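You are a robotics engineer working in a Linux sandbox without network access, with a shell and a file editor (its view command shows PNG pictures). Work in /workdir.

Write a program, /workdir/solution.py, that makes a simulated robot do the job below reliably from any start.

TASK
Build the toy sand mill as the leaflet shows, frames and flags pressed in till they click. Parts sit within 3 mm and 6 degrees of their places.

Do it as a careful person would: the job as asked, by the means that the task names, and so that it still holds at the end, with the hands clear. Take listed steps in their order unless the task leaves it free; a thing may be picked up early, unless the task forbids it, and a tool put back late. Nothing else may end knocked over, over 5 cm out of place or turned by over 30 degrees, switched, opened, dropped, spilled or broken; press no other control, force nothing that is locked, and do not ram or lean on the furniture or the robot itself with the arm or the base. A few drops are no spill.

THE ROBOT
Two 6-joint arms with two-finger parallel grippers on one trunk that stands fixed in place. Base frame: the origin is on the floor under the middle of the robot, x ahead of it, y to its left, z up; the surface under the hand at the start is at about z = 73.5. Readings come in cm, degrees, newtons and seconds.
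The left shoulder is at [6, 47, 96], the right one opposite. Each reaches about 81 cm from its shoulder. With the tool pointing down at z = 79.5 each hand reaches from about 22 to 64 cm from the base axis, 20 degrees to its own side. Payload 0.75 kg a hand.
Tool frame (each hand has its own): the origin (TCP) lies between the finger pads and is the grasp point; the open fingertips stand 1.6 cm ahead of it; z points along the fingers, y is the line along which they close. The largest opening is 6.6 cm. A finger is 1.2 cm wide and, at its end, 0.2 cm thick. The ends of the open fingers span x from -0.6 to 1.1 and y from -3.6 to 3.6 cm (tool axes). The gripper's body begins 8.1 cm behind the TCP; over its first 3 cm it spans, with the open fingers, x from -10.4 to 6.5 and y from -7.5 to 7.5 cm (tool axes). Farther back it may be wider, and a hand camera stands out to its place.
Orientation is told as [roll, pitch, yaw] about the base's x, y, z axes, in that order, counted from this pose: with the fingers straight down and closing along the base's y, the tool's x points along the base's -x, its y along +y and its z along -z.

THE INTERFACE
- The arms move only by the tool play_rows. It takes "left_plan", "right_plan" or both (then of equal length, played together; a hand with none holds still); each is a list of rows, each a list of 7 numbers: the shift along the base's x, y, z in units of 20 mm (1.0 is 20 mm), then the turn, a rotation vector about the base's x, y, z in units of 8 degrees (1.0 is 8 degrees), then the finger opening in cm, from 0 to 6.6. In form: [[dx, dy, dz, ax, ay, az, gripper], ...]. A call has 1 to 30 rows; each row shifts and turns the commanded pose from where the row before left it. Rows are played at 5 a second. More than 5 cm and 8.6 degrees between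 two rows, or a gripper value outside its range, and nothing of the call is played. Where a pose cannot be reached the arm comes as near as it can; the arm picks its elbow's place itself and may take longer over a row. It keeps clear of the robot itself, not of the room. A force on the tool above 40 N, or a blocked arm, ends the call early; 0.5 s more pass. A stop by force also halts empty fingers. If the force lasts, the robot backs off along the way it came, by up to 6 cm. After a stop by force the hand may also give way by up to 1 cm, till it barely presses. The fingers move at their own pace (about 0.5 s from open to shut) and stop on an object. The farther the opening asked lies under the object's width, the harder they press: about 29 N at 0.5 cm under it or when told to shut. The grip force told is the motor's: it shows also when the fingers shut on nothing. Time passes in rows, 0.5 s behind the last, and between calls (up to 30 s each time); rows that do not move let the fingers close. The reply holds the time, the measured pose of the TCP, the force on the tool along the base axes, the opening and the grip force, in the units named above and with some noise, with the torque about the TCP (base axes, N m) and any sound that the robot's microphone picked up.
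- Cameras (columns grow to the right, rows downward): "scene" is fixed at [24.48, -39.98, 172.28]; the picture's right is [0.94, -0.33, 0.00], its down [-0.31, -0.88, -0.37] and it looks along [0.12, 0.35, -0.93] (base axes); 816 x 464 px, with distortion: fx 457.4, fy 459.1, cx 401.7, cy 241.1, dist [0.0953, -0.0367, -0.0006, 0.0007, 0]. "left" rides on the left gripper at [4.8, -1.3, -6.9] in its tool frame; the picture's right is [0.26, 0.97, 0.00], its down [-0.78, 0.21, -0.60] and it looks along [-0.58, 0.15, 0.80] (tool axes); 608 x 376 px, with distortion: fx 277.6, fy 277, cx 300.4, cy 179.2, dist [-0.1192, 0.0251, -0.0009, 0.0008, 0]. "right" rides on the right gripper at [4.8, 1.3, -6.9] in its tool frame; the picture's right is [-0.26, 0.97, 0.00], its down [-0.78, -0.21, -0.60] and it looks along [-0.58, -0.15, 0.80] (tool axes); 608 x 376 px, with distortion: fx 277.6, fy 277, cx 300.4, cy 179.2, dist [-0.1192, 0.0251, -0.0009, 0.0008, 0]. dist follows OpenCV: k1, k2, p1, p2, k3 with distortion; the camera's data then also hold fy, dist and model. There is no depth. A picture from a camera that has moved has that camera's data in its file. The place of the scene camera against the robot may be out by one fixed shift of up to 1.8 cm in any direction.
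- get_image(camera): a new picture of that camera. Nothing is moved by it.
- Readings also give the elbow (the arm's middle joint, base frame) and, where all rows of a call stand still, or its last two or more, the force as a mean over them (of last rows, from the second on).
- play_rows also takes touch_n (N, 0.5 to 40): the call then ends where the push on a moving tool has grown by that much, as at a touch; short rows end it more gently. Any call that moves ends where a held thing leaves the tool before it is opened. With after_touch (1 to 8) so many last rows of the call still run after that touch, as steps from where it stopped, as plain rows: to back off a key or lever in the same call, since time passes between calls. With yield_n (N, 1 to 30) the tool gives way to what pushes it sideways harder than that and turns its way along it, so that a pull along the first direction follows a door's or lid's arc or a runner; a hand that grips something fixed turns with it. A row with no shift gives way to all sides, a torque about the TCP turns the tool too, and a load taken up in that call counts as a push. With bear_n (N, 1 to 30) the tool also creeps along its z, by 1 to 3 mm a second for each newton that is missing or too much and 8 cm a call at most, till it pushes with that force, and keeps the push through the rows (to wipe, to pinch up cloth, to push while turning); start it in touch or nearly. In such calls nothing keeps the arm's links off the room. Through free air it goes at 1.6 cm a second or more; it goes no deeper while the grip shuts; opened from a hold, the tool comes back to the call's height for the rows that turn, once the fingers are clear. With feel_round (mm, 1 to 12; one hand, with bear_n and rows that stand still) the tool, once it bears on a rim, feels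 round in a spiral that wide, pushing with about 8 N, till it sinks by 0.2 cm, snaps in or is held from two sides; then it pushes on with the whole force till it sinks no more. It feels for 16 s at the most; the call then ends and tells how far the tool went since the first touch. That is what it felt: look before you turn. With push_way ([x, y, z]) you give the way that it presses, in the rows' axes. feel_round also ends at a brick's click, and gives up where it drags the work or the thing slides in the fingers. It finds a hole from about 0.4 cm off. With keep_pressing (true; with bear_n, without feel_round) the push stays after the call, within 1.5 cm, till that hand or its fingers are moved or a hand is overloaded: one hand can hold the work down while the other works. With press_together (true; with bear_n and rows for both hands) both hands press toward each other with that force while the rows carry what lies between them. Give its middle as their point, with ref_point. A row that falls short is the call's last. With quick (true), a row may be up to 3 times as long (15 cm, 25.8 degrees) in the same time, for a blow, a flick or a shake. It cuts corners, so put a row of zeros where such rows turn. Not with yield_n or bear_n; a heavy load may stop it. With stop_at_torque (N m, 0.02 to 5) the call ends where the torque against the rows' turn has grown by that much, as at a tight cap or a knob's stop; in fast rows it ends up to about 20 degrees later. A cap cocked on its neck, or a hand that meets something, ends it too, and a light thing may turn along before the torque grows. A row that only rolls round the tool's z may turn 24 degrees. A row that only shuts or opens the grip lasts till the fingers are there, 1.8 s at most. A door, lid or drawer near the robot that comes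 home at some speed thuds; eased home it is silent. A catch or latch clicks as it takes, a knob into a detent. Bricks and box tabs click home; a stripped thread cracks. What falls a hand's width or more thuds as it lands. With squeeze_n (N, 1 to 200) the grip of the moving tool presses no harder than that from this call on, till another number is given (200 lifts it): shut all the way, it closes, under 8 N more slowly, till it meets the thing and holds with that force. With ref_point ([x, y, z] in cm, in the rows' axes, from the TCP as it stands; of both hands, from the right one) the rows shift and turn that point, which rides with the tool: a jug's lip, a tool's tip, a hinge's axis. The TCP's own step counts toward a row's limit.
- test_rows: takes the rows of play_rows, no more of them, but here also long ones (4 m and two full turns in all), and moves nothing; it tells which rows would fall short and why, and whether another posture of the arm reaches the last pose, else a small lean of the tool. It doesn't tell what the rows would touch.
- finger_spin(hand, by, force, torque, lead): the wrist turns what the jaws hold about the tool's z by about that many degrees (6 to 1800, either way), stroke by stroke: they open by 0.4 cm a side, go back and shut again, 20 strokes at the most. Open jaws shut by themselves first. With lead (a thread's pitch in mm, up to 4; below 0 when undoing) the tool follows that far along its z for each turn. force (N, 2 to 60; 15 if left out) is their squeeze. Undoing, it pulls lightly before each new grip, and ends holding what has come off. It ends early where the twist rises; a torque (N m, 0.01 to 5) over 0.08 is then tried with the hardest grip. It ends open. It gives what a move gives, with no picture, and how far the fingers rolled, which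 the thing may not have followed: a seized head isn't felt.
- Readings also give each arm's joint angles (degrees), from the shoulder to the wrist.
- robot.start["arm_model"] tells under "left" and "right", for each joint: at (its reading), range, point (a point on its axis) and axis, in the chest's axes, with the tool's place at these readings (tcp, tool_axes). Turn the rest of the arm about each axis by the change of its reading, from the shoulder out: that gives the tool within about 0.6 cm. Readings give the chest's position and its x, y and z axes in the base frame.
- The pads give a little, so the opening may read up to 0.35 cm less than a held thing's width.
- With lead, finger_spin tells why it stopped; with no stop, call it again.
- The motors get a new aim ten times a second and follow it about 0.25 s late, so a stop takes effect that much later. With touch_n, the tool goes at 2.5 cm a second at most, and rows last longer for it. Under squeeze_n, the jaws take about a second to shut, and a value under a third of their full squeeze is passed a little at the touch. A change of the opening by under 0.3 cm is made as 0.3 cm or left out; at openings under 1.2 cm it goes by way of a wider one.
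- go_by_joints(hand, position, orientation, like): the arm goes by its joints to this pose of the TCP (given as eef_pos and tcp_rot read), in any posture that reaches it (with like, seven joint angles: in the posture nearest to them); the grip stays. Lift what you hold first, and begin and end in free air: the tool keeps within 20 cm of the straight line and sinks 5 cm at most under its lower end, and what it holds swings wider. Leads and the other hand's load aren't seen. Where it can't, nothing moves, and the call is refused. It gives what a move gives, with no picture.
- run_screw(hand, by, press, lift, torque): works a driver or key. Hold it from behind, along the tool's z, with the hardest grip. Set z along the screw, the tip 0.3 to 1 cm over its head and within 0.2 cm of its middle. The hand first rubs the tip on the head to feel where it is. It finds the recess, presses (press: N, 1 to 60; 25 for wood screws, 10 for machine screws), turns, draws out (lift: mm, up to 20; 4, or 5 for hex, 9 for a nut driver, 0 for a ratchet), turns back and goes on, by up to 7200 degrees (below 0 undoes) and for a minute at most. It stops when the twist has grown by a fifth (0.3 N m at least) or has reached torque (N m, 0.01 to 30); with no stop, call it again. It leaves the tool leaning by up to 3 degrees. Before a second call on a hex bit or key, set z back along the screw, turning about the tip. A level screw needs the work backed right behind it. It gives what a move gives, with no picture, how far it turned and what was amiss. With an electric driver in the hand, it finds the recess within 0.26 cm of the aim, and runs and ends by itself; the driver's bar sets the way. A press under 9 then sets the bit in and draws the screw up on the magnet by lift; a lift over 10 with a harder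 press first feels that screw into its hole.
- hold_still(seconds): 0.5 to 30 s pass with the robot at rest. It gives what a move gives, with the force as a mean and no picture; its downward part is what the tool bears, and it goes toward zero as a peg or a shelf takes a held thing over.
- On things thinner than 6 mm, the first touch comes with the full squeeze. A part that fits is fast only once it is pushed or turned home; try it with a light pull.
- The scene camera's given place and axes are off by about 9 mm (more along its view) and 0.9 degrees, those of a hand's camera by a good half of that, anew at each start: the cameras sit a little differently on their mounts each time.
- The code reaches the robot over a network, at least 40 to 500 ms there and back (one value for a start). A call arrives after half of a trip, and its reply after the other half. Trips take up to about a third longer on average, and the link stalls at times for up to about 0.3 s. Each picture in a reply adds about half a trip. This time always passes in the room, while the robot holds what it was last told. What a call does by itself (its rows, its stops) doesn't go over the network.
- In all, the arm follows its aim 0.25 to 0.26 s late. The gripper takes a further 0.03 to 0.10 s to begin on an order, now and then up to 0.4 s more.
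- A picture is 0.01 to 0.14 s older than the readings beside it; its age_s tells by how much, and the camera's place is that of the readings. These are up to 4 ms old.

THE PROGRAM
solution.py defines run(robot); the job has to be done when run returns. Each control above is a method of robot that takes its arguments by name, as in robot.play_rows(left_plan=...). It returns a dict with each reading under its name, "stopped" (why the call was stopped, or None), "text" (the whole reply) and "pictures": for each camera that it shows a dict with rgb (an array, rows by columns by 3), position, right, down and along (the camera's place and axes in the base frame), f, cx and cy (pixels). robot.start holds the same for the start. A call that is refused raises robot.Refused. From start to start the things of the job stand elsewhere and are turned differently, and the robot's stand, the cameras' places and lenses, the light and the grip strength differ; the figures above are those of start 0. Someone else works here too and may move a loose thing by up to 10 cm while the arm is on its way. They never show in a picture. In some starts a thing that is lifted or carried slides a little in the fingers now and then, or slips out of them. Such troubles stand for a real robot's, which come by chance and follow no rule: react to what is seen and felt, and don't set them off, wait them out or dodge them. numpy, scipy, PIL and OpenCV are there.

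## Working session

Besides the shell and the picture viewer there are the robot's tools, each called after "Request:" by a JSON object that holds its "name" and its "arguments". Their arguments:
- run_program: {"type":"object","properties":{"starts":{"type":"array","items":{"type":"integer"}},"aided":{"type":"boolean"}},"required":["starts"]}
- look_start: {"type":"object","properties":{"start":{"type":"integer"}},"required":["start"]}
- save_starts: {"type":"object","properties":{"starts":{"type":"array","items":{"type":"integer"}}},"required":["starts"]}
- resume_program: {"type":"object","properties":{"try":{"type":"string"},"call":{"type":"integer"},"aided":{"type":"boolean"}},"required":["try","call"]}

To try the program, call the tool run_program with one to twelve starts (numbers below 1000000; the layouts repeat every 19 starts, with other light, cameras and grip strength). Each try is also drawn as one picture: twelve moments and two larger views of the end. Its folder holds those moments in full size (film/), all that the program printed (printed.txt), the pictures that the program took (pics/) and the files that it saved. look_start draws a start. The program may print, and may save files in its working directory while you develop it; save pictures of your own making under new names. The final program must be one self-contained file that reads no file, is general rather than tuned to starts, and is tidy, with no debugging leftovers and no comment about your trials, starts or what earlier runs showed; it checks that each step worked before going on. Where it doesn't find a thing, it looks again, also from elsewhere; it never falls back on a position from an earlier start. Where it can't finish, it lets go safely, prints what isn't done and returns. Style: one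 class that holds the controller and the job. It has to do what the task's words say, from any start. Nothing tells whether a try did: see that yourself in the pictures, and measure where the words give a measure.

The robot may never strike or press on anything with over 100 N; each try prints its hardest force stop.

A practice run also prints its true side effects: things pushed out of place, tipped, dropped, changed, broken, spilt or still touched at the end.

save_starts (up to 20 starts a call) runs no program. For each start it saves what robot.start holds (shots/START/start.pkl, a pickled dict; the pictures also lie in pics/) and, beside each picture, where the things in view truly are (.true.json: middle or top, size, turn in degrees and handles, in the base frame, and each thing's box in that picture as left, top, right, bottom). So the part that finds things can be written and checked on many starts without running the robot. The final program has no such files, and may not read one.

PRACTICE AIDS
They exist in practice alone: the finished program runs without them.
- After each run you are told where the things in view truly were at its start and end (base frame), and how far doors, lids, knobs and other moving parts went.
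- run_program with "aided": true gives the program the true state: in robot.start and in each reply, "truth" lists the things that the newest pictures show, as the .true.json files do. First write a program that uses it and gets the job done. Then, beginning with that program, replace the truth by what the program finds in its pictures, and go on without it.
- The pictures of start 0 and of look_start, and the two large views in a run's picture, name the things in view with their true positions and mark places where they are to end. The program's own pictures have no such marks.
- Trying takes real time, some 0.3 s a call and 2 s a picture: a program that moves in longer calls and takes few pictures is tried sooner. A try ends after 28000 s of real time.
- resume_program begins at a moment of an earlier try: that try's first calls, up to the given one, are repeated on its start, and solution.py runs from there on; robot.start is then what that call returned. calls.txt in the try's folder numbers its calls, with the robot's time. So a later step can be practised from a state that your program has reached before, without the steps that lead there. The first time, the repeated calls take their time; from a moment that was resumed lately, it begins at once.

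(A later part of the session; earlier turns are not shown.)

```bash
cd /workdir && wc -l src/* && cat src/g_robot.py
```

```text
   80 src/a_geom.py
  102 src/b_kin.py
   92 src/c_mesh.py
   52 src/cc_hand.py
  237 src/d_parts.py
  308 src/e_vision.py
  210 src/f_search.py
  774 src/g_robot.py
 1855 total
# --------------------------------------------------------------------------------- controller

ROW = np.array([2.0, 2, 2, 8, 8, 8])                        # One unit of each number of a row.
SPRING = np.array([200.0, 246, 170, 90, 90, 60])            # Each joint's stiffness in N m per radian.
SIGHT = {hand: unit(np.array([-0.45, -0.12 * side, 0.885])) for hand, side in SIDE.items()}   # Between the fingers.

# Where the left hand looks to see its half of the table, and how it is turned: x, y, yaw, tilt.
SURVEY = (43, 22, 0, -5), (47, -2, -60, 8), (42, 20, -100, -5), (38, 38, -10, -10), (55, 27, 0, 0), (42, 30, 70, 0)
MIDDLE = -4.0       # The y of the line between the two halves.
SLACK, LEAST_SLACK = 1.2, 0.7       # How much wider than a part the fingers open.
HANDS_APART = 4.5   # The room that the two hands leave between them.
HOVER = 0.08        # How high over its seat a part is centred.
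PLAY = 0.12         # How far a part can be shifted on what it sits on.
TRIES = 9           # How often a part is taken up at most.


class MillBuilder:
    """Drives the two arms and builds the mill with them."""

    def __init__(self, robot):
        self.robot, self.mishaps = robot, (RuntimeError, robot.Refused)
        self.arms = {hand: self.new_arm(hand) for hand in SIDE}
        self.things, self.basin, self.boards = [], None, []
        self.clicks = 0         # Parts that were heard to snap in, less those that popped out.
        self.bad_poses = []     # Where the hands were when something went wrong with the part in work.
        self.take_in(robot.start)

    # ------------------------------------------------------------------------------ readings

    @staticmethod
    def told_tool(reply, hand):
        rotation = Rotation.from_euler("xyz", reply[hand + "_tcp_rot"], degrees=True).as_matrix()
        return pose(reply[hand + "_eef_pos"], rotation @ DOWN)

    @staticmethod
    def told_camera(picture):
        axes = np.array([picture["right"], picture["down"], picture["along"]]).T
        return pose(picture["position"], Rotation.from_matrix(axes).as_matrix())

    def new_arm(self, hand):
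        """An arm's state.  `bias` is what its true joint angles have more than the readings."""
        tool, picture = self.told_tool(self.robot.start, hand), self.robot.start["pictures"][hand]
        mount = inv(tool) @ self.told_camera(picture)
        return SimpleNamespace(
            hand=hand, command=tool, opening=WIDEST, bias=np.zeros(6),
            told_mount=mount, mount=mount, white=white_of(picture["rgb"]))

    def set_joints(self, arm, told):
        arm.q = inverse(arm.hand, told) + arm.bias
        arm.pose = forward(arm.hand, arm.q)

    def take_in(self, reply):
        self.reply = reply
        heard = " ".join(line for line in reply["text"].split("\n") if line.startswith("heard"))
        self.clicks += heard.count("snap") + heard.count("click") - heard.count("pop")
        for hand, arm in self.arms.items():
            self.set_joints(arm, self.told_tool(reply, hand))
            arm.width = reply[hand + "_width"]

    def look(self, arm, picture=None):
        """A view from this arm's camera."""
        picture = picture or self.robot.get_image(camera=arm.hand)["pictures"][arm.hand]
        self.set_joints(arm, self.told_camera(picture) @ inv(arm.told_mount))
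        view = make_view(picture, arm.white, arm.pose @ arm.mount)
        view.arm, view.readings = arm, arm.q - arm.bias
        add_hands(view, arm.hand, {hand: each.pose for hand, each in self.arms.items()},
                  {hand: each.width for hand, each in self.arms.items()})
        return view

    # -------------------------------------------------------------------------------- motion

    @staticmethod
    def command_for(arm, q, way=0.0):
        """The pose to ask for so that the joints, which move the given way, end at these angles."""
        return forward(arm.hand, np.clip(q - arm.bias - lag(q - arm.bias, way), *JOINT_RANGE))

    def play(self, arm, commands):
        """Plays a list of commanded poses, one a row."""
        rows = []
        for command in commands:
            step = offset(arm.command, command)
            count = int(max(norm(step[:3]) / 4.9, norm(step[3:]) / 8.5)) + 1
            rows += [[*(step / count / ROW).tolist(), float(arm.opening)]] * count
            arm.command = command
        for first in range(0, len(rows), 30):
            self.take_in(self.robot.play_rows(**{arm.hand + "_plan": rows[first:first + 30]}))
            why = self.reply["stopped"] or "out of reach" in self.reply["text"] and "out of reach"
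            if why:
                self.reset_command(arm)
                raise RuntimeError(f"the {arm.hand} arm stopped short: {why}")

    def reset_command(self, arm):
        """Commands an arm to stay where it is, so that its command is known again."""
        arm.command = self.command_for(arm, arm.q)
        angles = Rotation.from_matrix(arm.command[:3, :3] @ DOWN).as_euler("xyz", degrees=True)
        with suppress(self.robot.Refused):
            self.take_in(self.robot.go_by_joints(hand=arm.hand, position=arm.command[:3, 3].tolist(),
                                                 orientation=angles.tolist(), like=self.reply[arm.hand + "_joint angles"]))

    def glide(self, arm, stops, step, rest=0):
        """Moves the joints through these stops, `step` cm a row, and lets them rest for some rows."""
        path = joint_path(arm.hand, [arm.q, *stops], step)
        commands = [self.command_for(arm, b, b - a) for a, b in zip([arm.q] * 2 + path, path)]
        self.play(arm, commands + commands[-1:] * rest)

    def set_fingers(self, arm, opening):
        arm.opening = min(opening, WIDEST)
        self.play(arm, [arm.command] * 2)

    # ---------------------------------------------------------------------- finding things

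    def fit_mount(self, arm, picture):
        """Finds where the camera truly sits on the hand, from the outlines of the fingers."""
        view = self.look(arm, picture)
        view.pose, view.unsure, view.screens = arm.mount, 0 * view.unsure, []
        fingers = SimpleNamespace(mesh=finger_mesh(arm.width, (3.4, 0)), colour="black", core=None)
        loosen(view, 0.5, 0.4)
        fit([view], [thing(fingers, pose())], (30, 20, 12, 7, 5, 3, 2, 2))
        arm.mount = view.pose

    @staticmethod
    def aimed(arm, point, yaw, tilt, distance):
        """The tool pose from which the camera sees a point between the fingers."""
        return pose(point, attitude(yaw, tilt)) @ pose(-arm.mount[:3, 3] - distance * SIGHT[arm.hand])

    def survey_poses(self, arm):
        side = SIDE[arm.hand]
        return [self.aimed(arm, (x, MIDDLE - side * (y - MIDDLE), TABLE), -side * yaw, tilt, 39) for x, y, yaw, tilt in SURVEY]

    def calibrate(self, views):
        """Finds the errors of the joints' readings, from the boards and the basin, which lie still and level."""
        (near, right), (far, left) = TABLE_TOP
        regions = {"basin": TABLE_TOP, "frame board": ((near, MIDDLE), (far, left)), "wheel board": ((near, right), (far, MIDDLE))}
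        finds = [(view, search([view], KINDS[name], [], region)) for view in views for name, region in regions.items()]
        finds = [(view, find) for view, find in finds if find and find.merit > 0.3]
        if {find.kind.name for _, find in finds} != set(regions):
            raise RuntimeError("the basin and the two boards were not all found")
        sightings = [(view, list(regions).index(find.kind.name), inv(view.pose) @ find.pose,
                      np.linalg.cholesky(np.linalg.inv(4 * find.spread + np.diag([0.02] * 3 + [0.09] * 3))).T)
                     for view, find in finds]

        def unpack(numbers):
            return (dict(zip(SIDE, numbers[:12].reshape(2, 6))),
                    [pose((x, y, TABLE), turn(yaw * Z)) for x, y, yaw in numbers[12:].reshape(3, 3)])

        def errors(numbers):
            biases, places = unpack(numbers)
            result = [numbers[:12] / 2.5]
            for view, index, relative, weight in sightings:
                seen = forward(view.arm.hand, view.readings + biases[view.arm.hand]) @ view.arm.mount @ relative
                result.append(weight @ offset(nearest_twin(KINDS["basin"], seen, places[index]), places[index]))
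            return np.concatenate(result)

        best = [max((find for _, find in finds if find.kind.name == name), key=lambda find: find.merit) for name in regions]
        numbers = np.r_[np.zeros(12), np.ravel([(*find.pose[:2, 3], heading(find.pose[:, 0])) for find in best])]
        for loss in ("soft_l1", "cauchy"):
            numbers = least_squares(errors, numbers, loss=loss, f_scale=2.0, max_nfev=25).x
        biases, places = unpack(numbers)
        for hand, arm in self.arms.items():
            arm.bias = biases[hand]
        for view in views:
            view.pose = forward(view.arm.hand, view.readings + view.arm.bias) @ view.arm.mount
        self.things = [thing(KINDS[name], place) for name, place in zip(regions, places)]
        self.basin, *self.boards = self.things
        self.take_in(self.reply)

    def survey(self):
        """Looks the table over with both hands and finds every part."""
        views = []
        for hand, arm in self.arms.items():
            self.fit_mount(arm, self.robot.start["pictures"][hand])
            views.append(self.look(arm, self.robot.start["pictures"][hand]))
            self.reset_command(arm)
        for hand, arm in self.arms.items():
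            self.park(self.arms[OTHER[hand]])
            for tool in self.survey_poses(arm):
                self.travel(arm, tool)
                views.append(self.look(arm))
        self.calibrate(views)
        self.read_label(views)
        for name, _, _ in LEAFLET:
            for _ in range(1 + KINDS[name].clicks):
                part = search(views[2:], KINDS[name], self.things)
                if convincing(part):
                    self.things.append(part)

    def read_label(self, views):
        """Turns the basin's axes so that its label, which is not blue, is at -y."""
        strip = np.linspace((-2.5, -4.2, 0.4), (2.5, -4.2, 0.4), 12)
        yellow = np.zeros(2)
        for view in views:
            pixels = pixels_of(view, apply(self.basin.pose, [strip, strip * (1, -1, 1)]))
            colours = sample(view.image, pixels)
            yellow += (in_picture(view, pixels) & (colours[..., 0] - colours[..., 2] > 0.12)).sum(1)
        if yellow[1] > yellow[0]:
            self.basin.pose = self.basin.pose @ self.basin.kind.twins[1]

    def others(self, part):
        return [each for each in self.things if each is not part]

    def group(self, base):
        """A base and all that is set into it."""
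        return [each for each in self.things if base is each or base is each.base]

    def vantage(self, arm, point, yaw, distance):
        """A free pose from which the hand sees a point from above, turned about as asked, or None."""
        tree, options = self.obstacles(), []
        for more, tilt, farther in product(range(-180, 180, 15), (-10, 0, 12, 25), (0, 2, 4, 9, 15)):
            tool = self.aimed(arm, point, yaw + more, tilt, distance + farther)
            q = posture(arm.hand, tool)
            if q is not None and tool[2, 3] > TABLE + 12.5:
                options.append((strain(q) + abs(more) / 40 + abs(tilt) / 15 + farther / 4, q, tool))
        options.sort(key=lambda option: option[0])
        return next((tool for _, q, tool in options if self.room(arm_balls(arm.hand, q, WIDEST), tree) > 2), None)

    def find(self, its_kind, near=None, known=None):
        """Looks for a part that is none of the known things: around a point first, then all over the table."""
        arms = [arm for arm in self.arms.values() if not self.load_of(arm)]
        stops = [(arm, tool) for arm in arms for tool in self.survey_poses(arm)]
        if near is not None:
            arms.sort(key=lambda arm: norm(near - SHOULDER[arm.hand]))
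            point = np.r_[near[:2], TABLE + 1]
            stops[:0] = [(arm, self.vantage(arm, point, heading(point - SHOULDER[arm.hand]) + more, 34))
                         for arm in arms for more in (0, 70, -70)]
        views, tree = [], self.obstacles()
        for arm, tool in stops:
            if tool is None or self.room(arm_balls(arm.hand, inverse(arm.hand, tool), WIDEST), tree) < 1:
                continue
            arm.opening = WIDEST
            self.travel(arm, tool)
            views.append(self.look(arm))
            part = search(views[-3:], its_kind, known or self.things) if len(views) > 1 else None
            if convincing(part):
                return part
        raise RuntimeError(f"no {its_kind.name} was found")

    def find_again(self, part):
        """Looks for a part, or for the basin with all that is in it, that is not where it was."""
        known = [each for each in self.others(part) if each.base is not part]
        found = self.find(part.kind, middle_of(part), known)
        part.pose, part.base, part.lost = nearest_twin(part.kind, found.pose, place_of(part)), None, False

    @staticmethod
    def lose(part, why):
        attach(part, None)
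        part.lost = True
        raise RuntimeError(f"the {part.kind.name} {why}")

    # ------------------------------------------------------------------------ keeping clear

    def load_of(self, arm):
        return next((part for part in self.things if part.base is arm), None)

    def floor(self, points, inset=-0.15):
        """Height of the table or of a board under each point."""
        return TABLE + BOARD * np.any([off_board(board, points) < -inset for board in self.boards], 0)

    def near_edge(self):
        """The x from which on there is surely table under a part."""
        return np.mean([board.pose[0, 3] for board in self.boards]) - BOARD_HALF[0] + 1.5

    def obstacles(self, without=None, extra=()):
        """Points of all that stands on the table and on the boards, ready to be asked for the nearest."""
        standing = [each for each in self.others(without) if not (each.base and each.base.hand)]
        points = np.vstack([0 * Z] + [apply(place_of(each), each.kind.cloud) for each in (*standing, *extra)])
        return cKDTree(points[np.abs(points[:, 2] - self.floor(points) + 0.4) > 0.65], balanced_tree=False)

    def room(self, balls, tree):
        """The room that a hand has beyond what it needs.  The fingertips may touch the floor."""
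        centres, radius, need = balls[:, :3], balls[:, 3], balls[:, 4]
        beside = tree.query(centres, eps=0.1, distance_upper_bound=7.5)[0]
        return (np.minimum(beside, centres[:, 2] - self.floor(centres) + 0.6) - radius - need).min()

    def route(self, arm, tool):
< truncated lines 285-496 >
...    refine(find, [view], others, reaches)
        best = max(finds, key=likelihood)
        rival = search([view], part.kind, others, middle[:2] + [[-12], [12]])
        if rival and likelihood(rival) > 1.25 * likelihood(best):
            best = rival
        if best.merit < 0.28:
            self.lose(part, "is not where it was")
        part.pose = nearest_twin(part.kind, best.pose, part.pose)

    def come_near(self, part, goal):
        """Plans a move and looks at the part from close by, anew if that shows it elsewhere."""
        for _ in range(3):
            arm, hold, tool, site = self.plan(part, goal)
            planned, middle, yaw = part.pose, middle_of(part), heading(tool[:, 1]) - 90
            yaw += np.copysign(30, wrap(heading(middle - SHOULDER[arm.hand]) - yaw))
            vantage, arm.opening = self.vantage(arm, middle, yaw, 19), WIDEST
            self.travel(arm, raised(arm.hand, tool, 10) if vantage is None else vantage)
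            view = self.look(arm)
            self.spot(part, view)
            in_reach = posture(arm.hand, self.grasp(part, hold, tool)) is not None
            if in_reach and (misfit(part.kind, part.pose, planned) < (2, 20)).all():
                arm.hold = hold
                return arm, tool, site, view
        return self.lose(part, "looks different each time")

    @staticmethod
    def grasp(part, hold, planned):
        """The tool pose for a grip that is most like the planned one.

        The fingers are set side by side if they nearly are, but on a thin pole they stay as planned.
        """
        tool = nearest_twin(part.kind, part.pose, planned @ inv(hold.tool)) @ hold.tool
        tips, closing, slope = tool @ pose(FINGERTIP * Z), tool[:3, 1], planned[2, 1] * (hold.width < 1)
        if abs(closing[2] - slope) < 0.35:
            tips = moved(tips, vector=swing(closing, unit(closing * (1, 1, 0)) * np.sqrt(1 - slope ** 2) + slope * Z))
        return tips @ pose(-FINGERTIP * Z)

    def opening_for(self, arm, q, part):
        """How far the fingers open around a part at these joint angles: less where there is little room."""
        wide, narrow = (min(arm.hold.width + slack, WIDEST) for slack in (SLACK, LEAST_SLACK))
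        rooms = [self.room(arm_balls(arm.hand, q, width), self.obstacles(part)) for width in (wide, narrow)]
        return wide if rooms[0] > min(0.1, rooms[1] - 0.1) else narrow

    def pick(self, part, goal):
        """Takes a part up.  Returns the arm and the site that the grip was chosen for."""
        in_mill = part.base is self.basin
        attach(part, None)
        arm, tool, site, view = self.come_near(part, goal)
        hold, tip = arm.hold, FINGERTIP * Z
        arm.opening = min(hold.width + 3, WIDEST)
        self.travel(arm, raised(arm.hand, self.grasp(part, hold, tool) @ pose(-2.2 * Z), 2.6))
        refine(part, [view, self.look(arm)], self.others(part))
        if part.last_score < 0.28:
            self.lose(part, "is no longer where it was")
        tool = self.grasp(part, hold, tool)
        if inverse(arm.hand, tool) is None:
            raise RuntimeError(f"the {part.kind.name} is too far off for this grip")
        arm.opening = self.opening_for(arm, inverse(arm.hand, tool), part)
        self.settle(arm, raised(arm.hand, tool, 3.4 if part.kind.name.endswith("frame") else 2.2), tip, 0.25)
        for height in (1.3, 0.6, 0, 0):
            error = self.nudge(arm, moved(tool, height * Z), tip)
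            if error[2] < -0.7:
                self.lift(arm, 2.5 * Z)
                self.lose(part, "is in the way of the fingers")
            if not height and norm(error[:3]) < 0.13:
                break
        self.set_fingers(arm, arm.hold.width + 0.3)
        arm.opening = 0.0
        self.play(arm, [self.command_for(arm, arm.q)] * 3)
        if not self.holding(arm):
            self.lose(part, "was not caught by the fingers")
        attach(part, arm)
        if not in_mill:
            part.origin = place_of(part)
        axis = place_of(part)[:3, 2]
        up = axis if axis[2] > 0.98 and part.kind.axis is not X else Z
        self.lift(arm, (part.kind.entry + (0.3 if in_mill else 1.5)) * up)
        if not self.holding(arm):
            self.lose(part, "slipped out of the fingers")
        fit_held(part, self.look(arm))
        return arm, site

    @staticmethod
    def holding(arm):
        return arm.opening == 0 and abs(arm.width - arm.hold.width) < 0.42

    # ------------------------------------------------------------------------------- placing

    def post_helper(self, worker, part, tools):
        """Takes the other hand to where it sees the work from the side.  Returns it, or None if there is no such pose.

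        A pennant is not to be seen face on, since that does not show how it is turned.
        """
        helper, tree, options = self.arms[OTHER[worker.hand]], self.obstacles(), []
        joints = [worker.q] + [inverse(worker.hand, tool) for tool in tools]
        busy = np.vstack([arm_balls(worker.hand, q, worker.width) for q in joints if q is not None])
        place = tools[0] @ part.pose
        own = heading(place[:3, 3] - (tools[0] @ worker.mount)[:3, 3])
        for yaw, tilt, distance in product(range(0, 360, 15), (20, 30, 40), (21, 25, 29, 34)):
            tool = self.aimed(helper, place[:3, 3], yaw, tilt, distance)
            q = posture(helper.hand, tool)
            if q is not None:
                cost = strain(q) + 2 * np.cos(np.radians(yaw - own)) ** 2 + distance / 5 - tilt / 20
                if part.kind.name == "flag":
                    cost += 6 * unit((inv(place) @ tool @ helper.mount)[:3, 3] - PENNANT_TIP)[1] ** 4
                options.append((cost + norm(q - helper.q) / 150, q, tool))
        helper.opening = WIDEST
        for _, q, tool in sorted(options, key=lambda option: option[0]):
            balls = arm_balls(helper.hand, q, WIDEST)
            if gap_between(balls, busy) > HANDS_APART and self.room(balls, tree) > 2 and self.route(helper, tool)[1]:
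                with suppress(RuntimeError):
                    self.travel(helper, tool)
                return helper
        return None

    def sight(self, arm, helper, part, base):
        """Fits a part, and the base with all that is in it, to a view from each hand."""
        views = [self.look(each) for each in (helper, arm) if each]
        fit_site(views, base, [each for each in self.group(base) if each is not part], part)
        if part.base is arm and part.score < 0.45:
            fit_held(part, views[-1])
        if base is self.basin and max(base.score, views[-1].score) < 0.3:
            self.lose(base, "is not where it was")

    def place(self, arm, part, site):
        """Sets the held part into a site, presses it home, lets go and looks whether it sits."""
        its_kind, base, way = part.kind, site.base, self.way_in(part, site, arm.hand)
        grip_now = SimpleNamespace(tool=inv(part.pose), width=arm.hold.width, cost=0.0)
        found = self.holds(part, self.site_pose(site), {arm.hand: way[:-1]}, LEAST_SLACK, [grip_now], -0.7)
        if not found:
            raise RuntimeError(f"the {its_kind.name} sits in the fingers so that it cannot be put in")
        wanted = found[arm.hand, 0].tool @ part.pose

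        def tool_at(shift):
            return moved(nearest_twin(its_kind, self.site_pose(site), wanted), shift) @ inv(part.pose)

        click = its_kind.clicks and base is self.basin
        if norm(offset(place_of(part), wanted)[:2]) < 1.2:
            way = way[[-1, -1]]
        self.travel(arm, tool_at(way[0]))
        helper = base and self.post_helper(arm, part, [tool_at(0 * Z), tool_at(way[1])])
        for aside in 0.18 * np.array([0 * Z, 0 * Z, X, -X, Y, -Y]):
            for shift in way[1:]:
                if base:
                    self.sight(arm, helper, part, base)
                self.settle(arm, tool_at(shift + aside), foot_of(part), 0.3, 3 if norm(shift[:2]) > 1 else 1)
            if self.lower(arm, part, tool_at(aside)) and (not click or self.press(arm, part, tool_at(aside))) or not base:
                break
            self.lift(arm, (tool_at(way[-1])[2, 3] - arm.pose[2, 3]) * Z)
            self.nudge(arm, tool_at(way[1]), 0 * Z)
        else:
            raise RuntimeError(f"the {its_kind.name} does not go in")
        if base is self.basin and not click:
            inward = ((base.pose @ site.pose)[:3, 3] - self.site_pose(site)[:3, 3]) * (1, 1, 0)
            self.settle(arm, tool_at(min(norm(inward), PLAY) * unit(inward) + HOVER * Z), foot_of(part), 0.06, 5)
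        attach(part, base)
        self.set_fingers(arm, self.opening_for(arm, arm.q, part))
        self.draw_back(arm)
        if click:
            part.pose = nearest_twin(its_kind, site.pose, part.pose)
        if base:
            self.sight(arm, helper, part, base)

    def lower(self, arm, part, home):
        """Lowers the held part till the tool is all but home.  Says whether nothing was in the way."""
        top = part.kind.entry + 0.3
        self.settle(arm, moved(home, top * Z), foot_of(part), 0.09)
        return all(self.nudge(arm, moved(home, level * Z), foot_of(part))[2] > -0.38
                   for level in np.linspace(top, HOVER, int(top / 0.5) + 2)[1:])

    def press(self, arm, part, home):
        """Presses the held part down, harder and harder, till it clicks.  Says whether it did."""
        clicks, point = self.clicks, apply(arm.pose, foot_of(part))
        q = inverse(arm.hand, moved(arm.pose, min(apply(home, foot_of(part))[2] - point[2], 0) * Z))
        for force in (4, 8, 12, 16):
            if self.clicks <= clicks:
                self.push(arm, q, point, -force * Z)
        self.push(arm, arm.q, point, 0 * Z)
        return self.clicks > clicks

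    def draw_back(self, arm):
        """Takes the open fingers off the work, the way that has the most room."""
        tree = self.obstacles()

        def room_along(way):
            joints = [inverse(arm.hand, moved(arm.pose, way * distance)) for distance in (1, 2, 3, 4.5)]
            return sum(-9 if q is None else min(self.room(arm_balls(arm.hand, q, arm.width), tree), 0.5) for q in joints)

        self.lift(arm, 4.5 * max((-arm.pose[:3, 2], Z, unit(Z - arm.pose[:3, 2])), key=room_along))

    # ------------------------------------------------------------------------------- the job

    def free_hands(self):
        """After a mishap: a part that is still held goes back where it came from, and shut fingers open."""
        for arm in self.arms.values():
            part = self.load_of(arm)
            if part and self.holding(arm):
                with suppress(RuntimeError):
                    self.place(arm, part, self.site(part.origin))
            if part and self.holding(arm):
                tool = part.origin @ inv(part.pose)
                self.travel(arm, raised(arm.hand, tool, part.kind.entry + 1.5))
                self.lift(arm, offset(arm.pose, tool)[:3] + 0.4 * Z)
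            if arm.opening == 0:
                if part:
                    attach(part, None)
                    part.lost = True
                self.set_fingers(arm, max(arm.width, arm.hold.width) + SLACK)
                self.draw_back(arm)

    def bring(self, part, goal):
        """Gets a part into a site, by way of stopovers if it has to, and anew after a mishap."""
        self.bad_poses = []
        for count in range(TRIES):
            try:
                self.free_hands()
                for each in (self.basin, part):
                    if each.lost:
                        self.find_again(each)
                arm, site = self.pick(part, goal)
                self.place(arm, part, site)
                if site is goal and self.sits(part, goal, 0.24 + 0.04 * count):
                    return
            except self.mishaps as mishap:
                self.bad_poses += [arm.pose for arm in self.arms.values()]
                self.report(mishap)
        raise RuntimeError(f"the {part.kind.name} did not get to its place")

    def sits(self, part, site, limit):
        """Whether a part that was let go in the mill is seen in its place.  A wheel has more play, along its axle."""
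        if site.base is not self.basin or part.kind.clicks:
            return True
        shift, rotation = misfit(part.kind, part.pose, site.pose)
        return shift < limit + 0.1 * (part.kind.axis is X) and rotation < 5

    @staticmethod
    def report(text):
        print(text)

    def set_basin(self):
        """Step 1: stands the basin on a free spot between the boards, where both hands reach it."""
        tree, rim = self.obstacles(self.basin), thinned(self.basin.kind.cloud, 1.0)
        nearest = max(35, self.near_edge())

        def merit(place):
            points, (x, y) = apply(place, rim), place[:2, 3]
            room = min(tree.query(points)[0].min(), *(off_board(board, points).min() for board in self.boards))
            return 3 * min(room, 1.3) + min(room, 2.5) - 0.2 * abs(y - MIDDLE) - 0.3 * x

        places = [pose((nearest + x, MIDDLE + y, TABLE), turn(-45 * Z)) for x in range(8) for y in np.arange(-12, 12, 0.5)]
        self.bring(self.basin, self.site(max(places, key=merit)))

    def steps(self):
        """The leaflet's further steps, as a kind, a place in the basin and what it sits on."""
        away = np.sign(self.basin.pose[:3, 0] @ (self.basin.pose[:3, 3] - SHOULDER["left"]))
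        for name, height, support in LEAFLET:
            first = SPAN * (1 if name == "flag" else away)
            for x in (first, -first) if KINDS[name].clicks else (0,):
                yield KINDS[name], pose((x, 0, height)), support

    def do_step(self, its_kind, seat, support):
        if not any(each.kind is its_kind and each.seat is None for each in self.things):
            self.things.append(self.find(its_kind))
        part = next(each for each in self.things if each.kind is its_kind and each.seat is None)
        supports = [each for each in self.things if each.kind.name == support and each.seat is not None]
        self.bring(part, self.site(seat, self.basin, supports))
        part.seat, part.pose = seat, nearest_twin(its_kind, part.pose, seat)

    def build(self):
        """Does the job and ends with the hands clear.  If a step fails for good, it says what is left."""
        left = ["basin"] + [name for name, _, _ in LEAFLET for _ in range(1 + KINDS[name].clicks)]
        try:
            self.survey()
            self.set_basin()
            left.pop(0)
            for step in self.steps():
                self.do_step(*step)
                left.pop(0)
        except self.mishaps as why:
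            print(f"Stopped: {why}.  Not in place: {', '.join(left)}.")
        with suppress(*self.mishaps):
            self.free_hands()
        for arm in self.arms.values():
            with suppress(*self.mishaps):
                self.park(arm)


def run(robot):
    MillBuilder(robot).build()
```

```bash
cd /workdir && sed -n 284,498p src/g_robot.py
```

```text
            top = max(arm.pose[2, 3], tool[2, 3]) + (more or 0)
            stops = [inverse(hand, raised(hand, p, top - p[2, 3])) for p in (arm.pose, tool) if top > p[2, 3] + 0.5]
            stops = [np.clip(q, JOINT_LOW, JOINT_HIGH) for q in stops if more is not None] + [end]
            balls = [arm_balls(hand, q, width, points) for q in [arm.q] + joint_path(hand, [arm.q] + stops, 2.5)]
            gaps = np.array([gap_between(each, its_balls) for each in balls])
            spare = np.array([(self.room(each, tree), 2 - clutter(each) / 2) for each in balls])
            gone = np.cumsum([0] + [norm(b - a, axis=1).mean() for a, b in zip(balls, balls[1:])])[:, None]
            need = np.minimum(np.minimum(spare[0] + 0.25 * gone, spare[-1] + 0.25 * (gone[-1] - gone)) - 0.5, 2.0)
            margin = min((spare - need).min(), (gaps.min() + 1 - min(HANDS_APART, gaps[0])) / 2)
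            if margin > -0.1:
                return stops, True
            if not best or margin > best[0] + 0.1:
                best = margin, stops
        return best[1], False

    def travel(self, arm, tool):
        """Takes a hand to a pose in free air.  The other one makes way if it has to."""
        stops, clear = self.route(arm, tool)
        other = self.arms[OTHER[arm.hand]]
        if not clear and norm(offset(other.pose, self.parked(other))[:3]) > 3:
            self.glide(other, self.route(other, self.parked(other))[0], 3.0)
            stops, _ = self.route(arm, tool)
        self.glide(arm, stops, 2.2 if self.load_of(arm) else 3.5)
        if norm(offset(arm.pose, tool)[:3]) > 0.35:
            self.reset_command(arm)

    @staticmethod
    def parked(arm):
        return pose((32, -38 * SIDE[arm.hand], 103), attitude(18 * SIDE[arm.hand]))

    def park(self, arm):
        self.travel(arm, self.parked(arm))

    # ---------------------------------------------------------------------------- fine moves

    def nudge(self, arm, tool, point):
        """One short step toward a pose.  What counts most is a point given in the tool's axes.  Returns what is left."""
        here, there = arm.pose @ pose(point), tool @ pose(point)
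        weight = np.array([50, 50, 30, 3, 3, 4])
        slope = weight[:, None] * jacobian(arm.hand, arm.q, here[:3, 3])
        way = np.linalg.solve(slope.T @ slope + 2 * np.eye(6), slope.T @ (weight * offset(here, there)))
        self.glide(arm, [arm.q + way], 0.7, 1)
        return offset(arm.pose @ pose(point), there)

    def settle(self, arm, tool, point, tolerance, tries=4):
        """Steps till the point is within the tolerance and the hand is straight."""
        for _ in range(tries):
            error = self.nudge(arm, tool, point)
            if norm(error[:2]) < tolerance and abs(error[2]) < 0.25 and norm(error[3:]) < 1:
                break

    def lift(self, arm, by, step=0.5):
        """Moves the hand straight from where it is."""
        count = int(norm(by) / 1.5) + 1
        stops = [inverse(arm.hand, moved(arm.pose, by * (k + 1) / count)) for k in range(count)]
        if any(q is None or q[2] < JOINT_LOW[2] - 6 for q in stops):
            stops = [inverse(arm.hand, raised(arm.hand, arm.pose, by[2]))]
        self.glide(arm, stops, step)

    def push(self, arm, q, point, force, rows=3):
        """Winds up the soft joints so that, at these angles, a point presses with this force and no other."""
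        slope = jacobian(arm.hand, q, point)[:3]
        wind = np.degrees(np.degrees(slope.T @ force) / 100 / SPRING)
        start, end = inverse(arm.hand, arm.command), inverse(arm.hand, self.command_for(arm, q + wind, wind))
        self.play(arm, [forward(arm.hand, each) for each in np.linspace(start, end, rows + 1)[1:]])

    # ------------------------------------------------------------------------------ planning

    @staticmethod
    def site(its_pose, base=None, supports=()):
        """A place for a part, in the axes of its base."""
        return SimpleNamespace(pose=its_pose, base=base, supports=supports)

    @staticmethod
    def site_pose(site):
        """Where a site is now, following the parts on which it lies."""
        shifts = [offset(site.pose, each.pose @ inv(each.seat) @ site.pose) for each in site.supports if each.kind.axis is None]
        shifts += [np.r_[apply(each.pose, apply(inv(each.seat), site.pose[:3, 3])) - site.pose[:3, 3], 0 * Z]
                   for each in site.supports if each.kind.axis is Z]
        return carrier_of(site) @ moved(site.pose, *np.mean(shifts or [np.zeros(6)], 0).reshape(2, 3))

    def way_in(self, part, site, hand):
        """The shifts from a site through which a hand brings a part: from above and from its own side.

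        The funnel and the sieve come down beside the mill and go in level, under a pennant.
        """
        along, across = carrier_of(site)[:3, :2].T
        inward = unit((SHOULDER[hand] - self.site_pose(site)[:3, 3]) * (1, 1, 0))
        sideways = np.cross(Z, inward)
        lead = 0.8 * inward + np.copysign(0.65, sideways @ along) * sideways
        way = [1.6 * lead + 2.2 * Z, 1.1 * lead + 0.9 * Z]
        if site.base is self.basin and part.kind.name in ("funnel", "sieve"):
            beside = along + np.copysign(3.2, across @ inward) * across
            way = [beside + 4.5 * Z, beside + 0.55 * Z, 0.55 * beside + 0.4 * Z]
        return np.array(way + [0.55 * lead + 0.38 * Z]) + part.kind.entry * Z

    def sunk(self, points, inset=-0.15):
        """How far the lowest of these points is under the floor."""
        return (self.floor(points, inset) - points[:, 2]).max()

    def grounded(self, part):
        """The place of a loose part.  If it lies on its side, a small error of its height is taken out."""
        depth = self.sunk(apply(part.pose, part.kind.cloud), 0.5)
        return moved(part.pose, depth * Z) if abs(depth) < 0.7 and part.pose[2, 2] < 0.9 else part.pose

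    def hold_option(self, hand, tool, width, way):
        """What a tool pose and its way cost the arm, with the joint angles along it."""
        if tool[2, 2] > -0.42 or abs(tool[2, 1]) > 0.65 or posture(hand, tool) is None:
            return np.inf, tool, ()
        rise = max(self.sunk(apply(tool, fingertips(width))), 0)
        joints = [posture(hand, moved(tool, shift)) for shift in (rise * Z, *way)]
        cost = max(map(strain, joints)) + 2 * (1 + tool[2, 2]) + 12 * tool[2, 1] ** 2 + (6 * rise if rise < 0.4 else np.inf)
        cost += 20 * max(tool[2, 2] + 0.58, 0) + 1.5 * max(2.5 - off_the_body(moved(tool, way[0])), 0)
        cost += sum(4 * (norm(offset(tool, bad).reshape(2, 3), axis=1) < (8, 20)).all() for bad in self.bad_poses)
        return cost, tool, joints

    def holds(self, part, place, ways, slack, grips=None, least=-0.2):
        """The hands and grips that can hold a part in this place and along each hand's way, with cost and tool pose."""
        place = levelled(part.kind, place)
        tree, around, found = self.obstacles(part, [thing(part.kind, place)]), self.obstacles(part), {}
        hands = [hand for hand in ways if norm(place[:3, 3] - SHOULDER[hand]) < 82]
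        for hand, (number, each) in product(hands, enumerate(grips or part.kind.grips)):
            width, best = min(each.width + slack, WIDEST), np.inf
            options = [self.hold_option(hand, place @ twin @ each.tool, width, ways[hand]) for twin in part.kind.twins]
            for cost, tool, joints in sorted(options, key=lambda option: option[0]):
                if cost >= best:
                    break
                balls = arm_balls(hand, joints[0], width)
                spare = self.room(balls, tree)
                for q in joints[1:] if spare > least else ():
                    spare = min(spare, self.room(arm_balls(hand, q, each.width), around))
                cost += 14 * max(0.4 - spare, 0) ** 2 + 2 * max(clutter(balls), 0)
                if spare > least and cost < best:
                    best, found[hand, number] = cost, SimpleNamespace(cost=cost + each.cost / 2, tool=tool)
        return found

    def site_holds(self, part, site):
        ways = {hand: self.way_in(part, site, hand)[:-1] for hand in SIDE}
        return self.holds(part, self.site_pose(site), ways, LEAST_SLACK if site.base is self.basin else SLACK)

    @staticmethod
    def link(here, there):
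        """The cheapest hold that two places have in common, and its cost."""
        return min(((here[key].cost + there[key].cost, key) for key in here if key in there), default=(np.inf, None))

    def free_spots(self, part):
        """Level spots with room around them, the best first, each with the height of its floor."""
        spots = np.array([(x, y, TABLE + 2) for x in np.arange(max(self.near_edge(), 27), 51) for y in range(-56, 48)])
        room = np.minimum(self.obstacles(part).query(spots)[0], 10)
        for board in self.boards:
            room[np.abs(off_board(board, spots)) < 0.5 * (part.kind.mesh.high - part.kind.mesh.low).max()] = 0
        shoulder = min(SHOULDER.values(), key=lambda each: norm(each - middle_of(part)))
        merit = room - 0.4 * np.maximum(np.abs(norm((spots - shoulder)[:, :2], axis=1) - 40) - 6, 0)
        merit -= 0.04 * norm(spots - middle_of(part), axis=1)
        for _ in range(2):
            spot = spots[merit.argmax()]
            merit[norm(spots - spot, axis=1) < 8] = -np.inf
            yield np.r_[spot[:2], self.floor(spot[None])]

    def stopovers(self, part):
        """Batches of places where a part can be put down to be taken anew: in its stands, then on free spots."""
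        its_kind, tree = part.kind, self.obstacles(part)
        board, stands, yaws = {"flag": (1, FLAG_STANDS, range(0, 360, 45)), "funnel": (1, [FUNNEL_STAND], [0]),
                               "frame": (0, FRAME_STANDS, [90])}.get(its_kind.name.split()[-1], (0, (), ()))
        board = self.boards[board]
        yield [self.site(pose(stand, turn(yaw * Z)), board) for stand in stands for yaw in yaws
               if tree.query(apply(board.pose, stand + 1.5 * Z))[0] > 1.3]
        places = [place for rest, place in resting_poses(its_kind, 45) if rest or not stands]
        for spot in self.free_spots(part):
            yield [self.site(moved(place, spot - np.r_[apply(place, its_kind.mesh.middle)[:2], TABLE]))
                   for place in places]

    def plan(self, part, goal):
        """The next move of a part toward a site: the arm, the grip, the tool pose and where it goes first."""
        here = self.holds(part, self.grounded(part), dict.fromkeys(SIDE, [2.5 * Z]), SLACK)
        here = here or self.holds(part, self.grounded(part), dict.fromkeys(SIDE, [2.5 * Z]), LEAST_SLACK, least=-0.4)
        ends = [SimpleNamespace(site=goal, holds=self.site_holds(part, goal), cost=0.0)]

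        def cheapest(start):
            return min(((self.link(start, end.holds)[0] + end.cost, k) for k, end in enumerate(ends)))

        for batch in self.stopovers(part) if here and part is not self.basin else ():
            if cheapest(here)[0] < 14 + 10 * (len(ends) > 1):
                break
            stops = [SimpleNamespace(site=site, holds=self.site_holds(part, site), cost=np.inf) for site in batch]
            ends += stops
            for stop in ends[1:] * 2:
                stop.cost = min(stop.cost, cheapest(stop.holds)[0] + 4)
        cost, best = cheapest(here)
        if cost == np.inf:
            self.lose(part, "cannot be taken to its place from where it seems to lie")
        hand, number = key = self.link(here, ends[best].holds)[1]
        return self.arms[hand], part.kind.grips[number], here[key].tool, ends[best].site

    # ------------------------------------------------------------------------------- picking

    def spot(self, part, view):
        """Finds a loose part in a close view, where it was or nearby."""
        others, middle = self.others(part), middle_of(part)
        shift = shift_to_fit(view, [part], middle, 1.2)
        finds = [thing(part.kind, moved(part.pose, shift)) for _ in range(2)]
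        for find, reaches in zip(finds, ((10, 6, 4, 3, 2), (4, 4, 3, 2))):
            refine(find, [view], others, reaches)
        best = max(finds, key=likelihood)
        rival = search([view], part.kind, others, middle[:2] + [[-12], [12]])
        if rival and likelihood(rival) > 1.25 * likelihood(best):
            best = rival
        if best.merit < 0.28:
            self.lose(part, "is not where it was")
        part.pose = nearest_twin(part.kind, best.pose, part.pose)

    def come_near(self, part, goal):
        """Plans a move and looks at the part from close by, anew if that shows it elsewhere."""
        for _ in range(3):
            arm, hold, tool, site = self.plan(part, goal)
```

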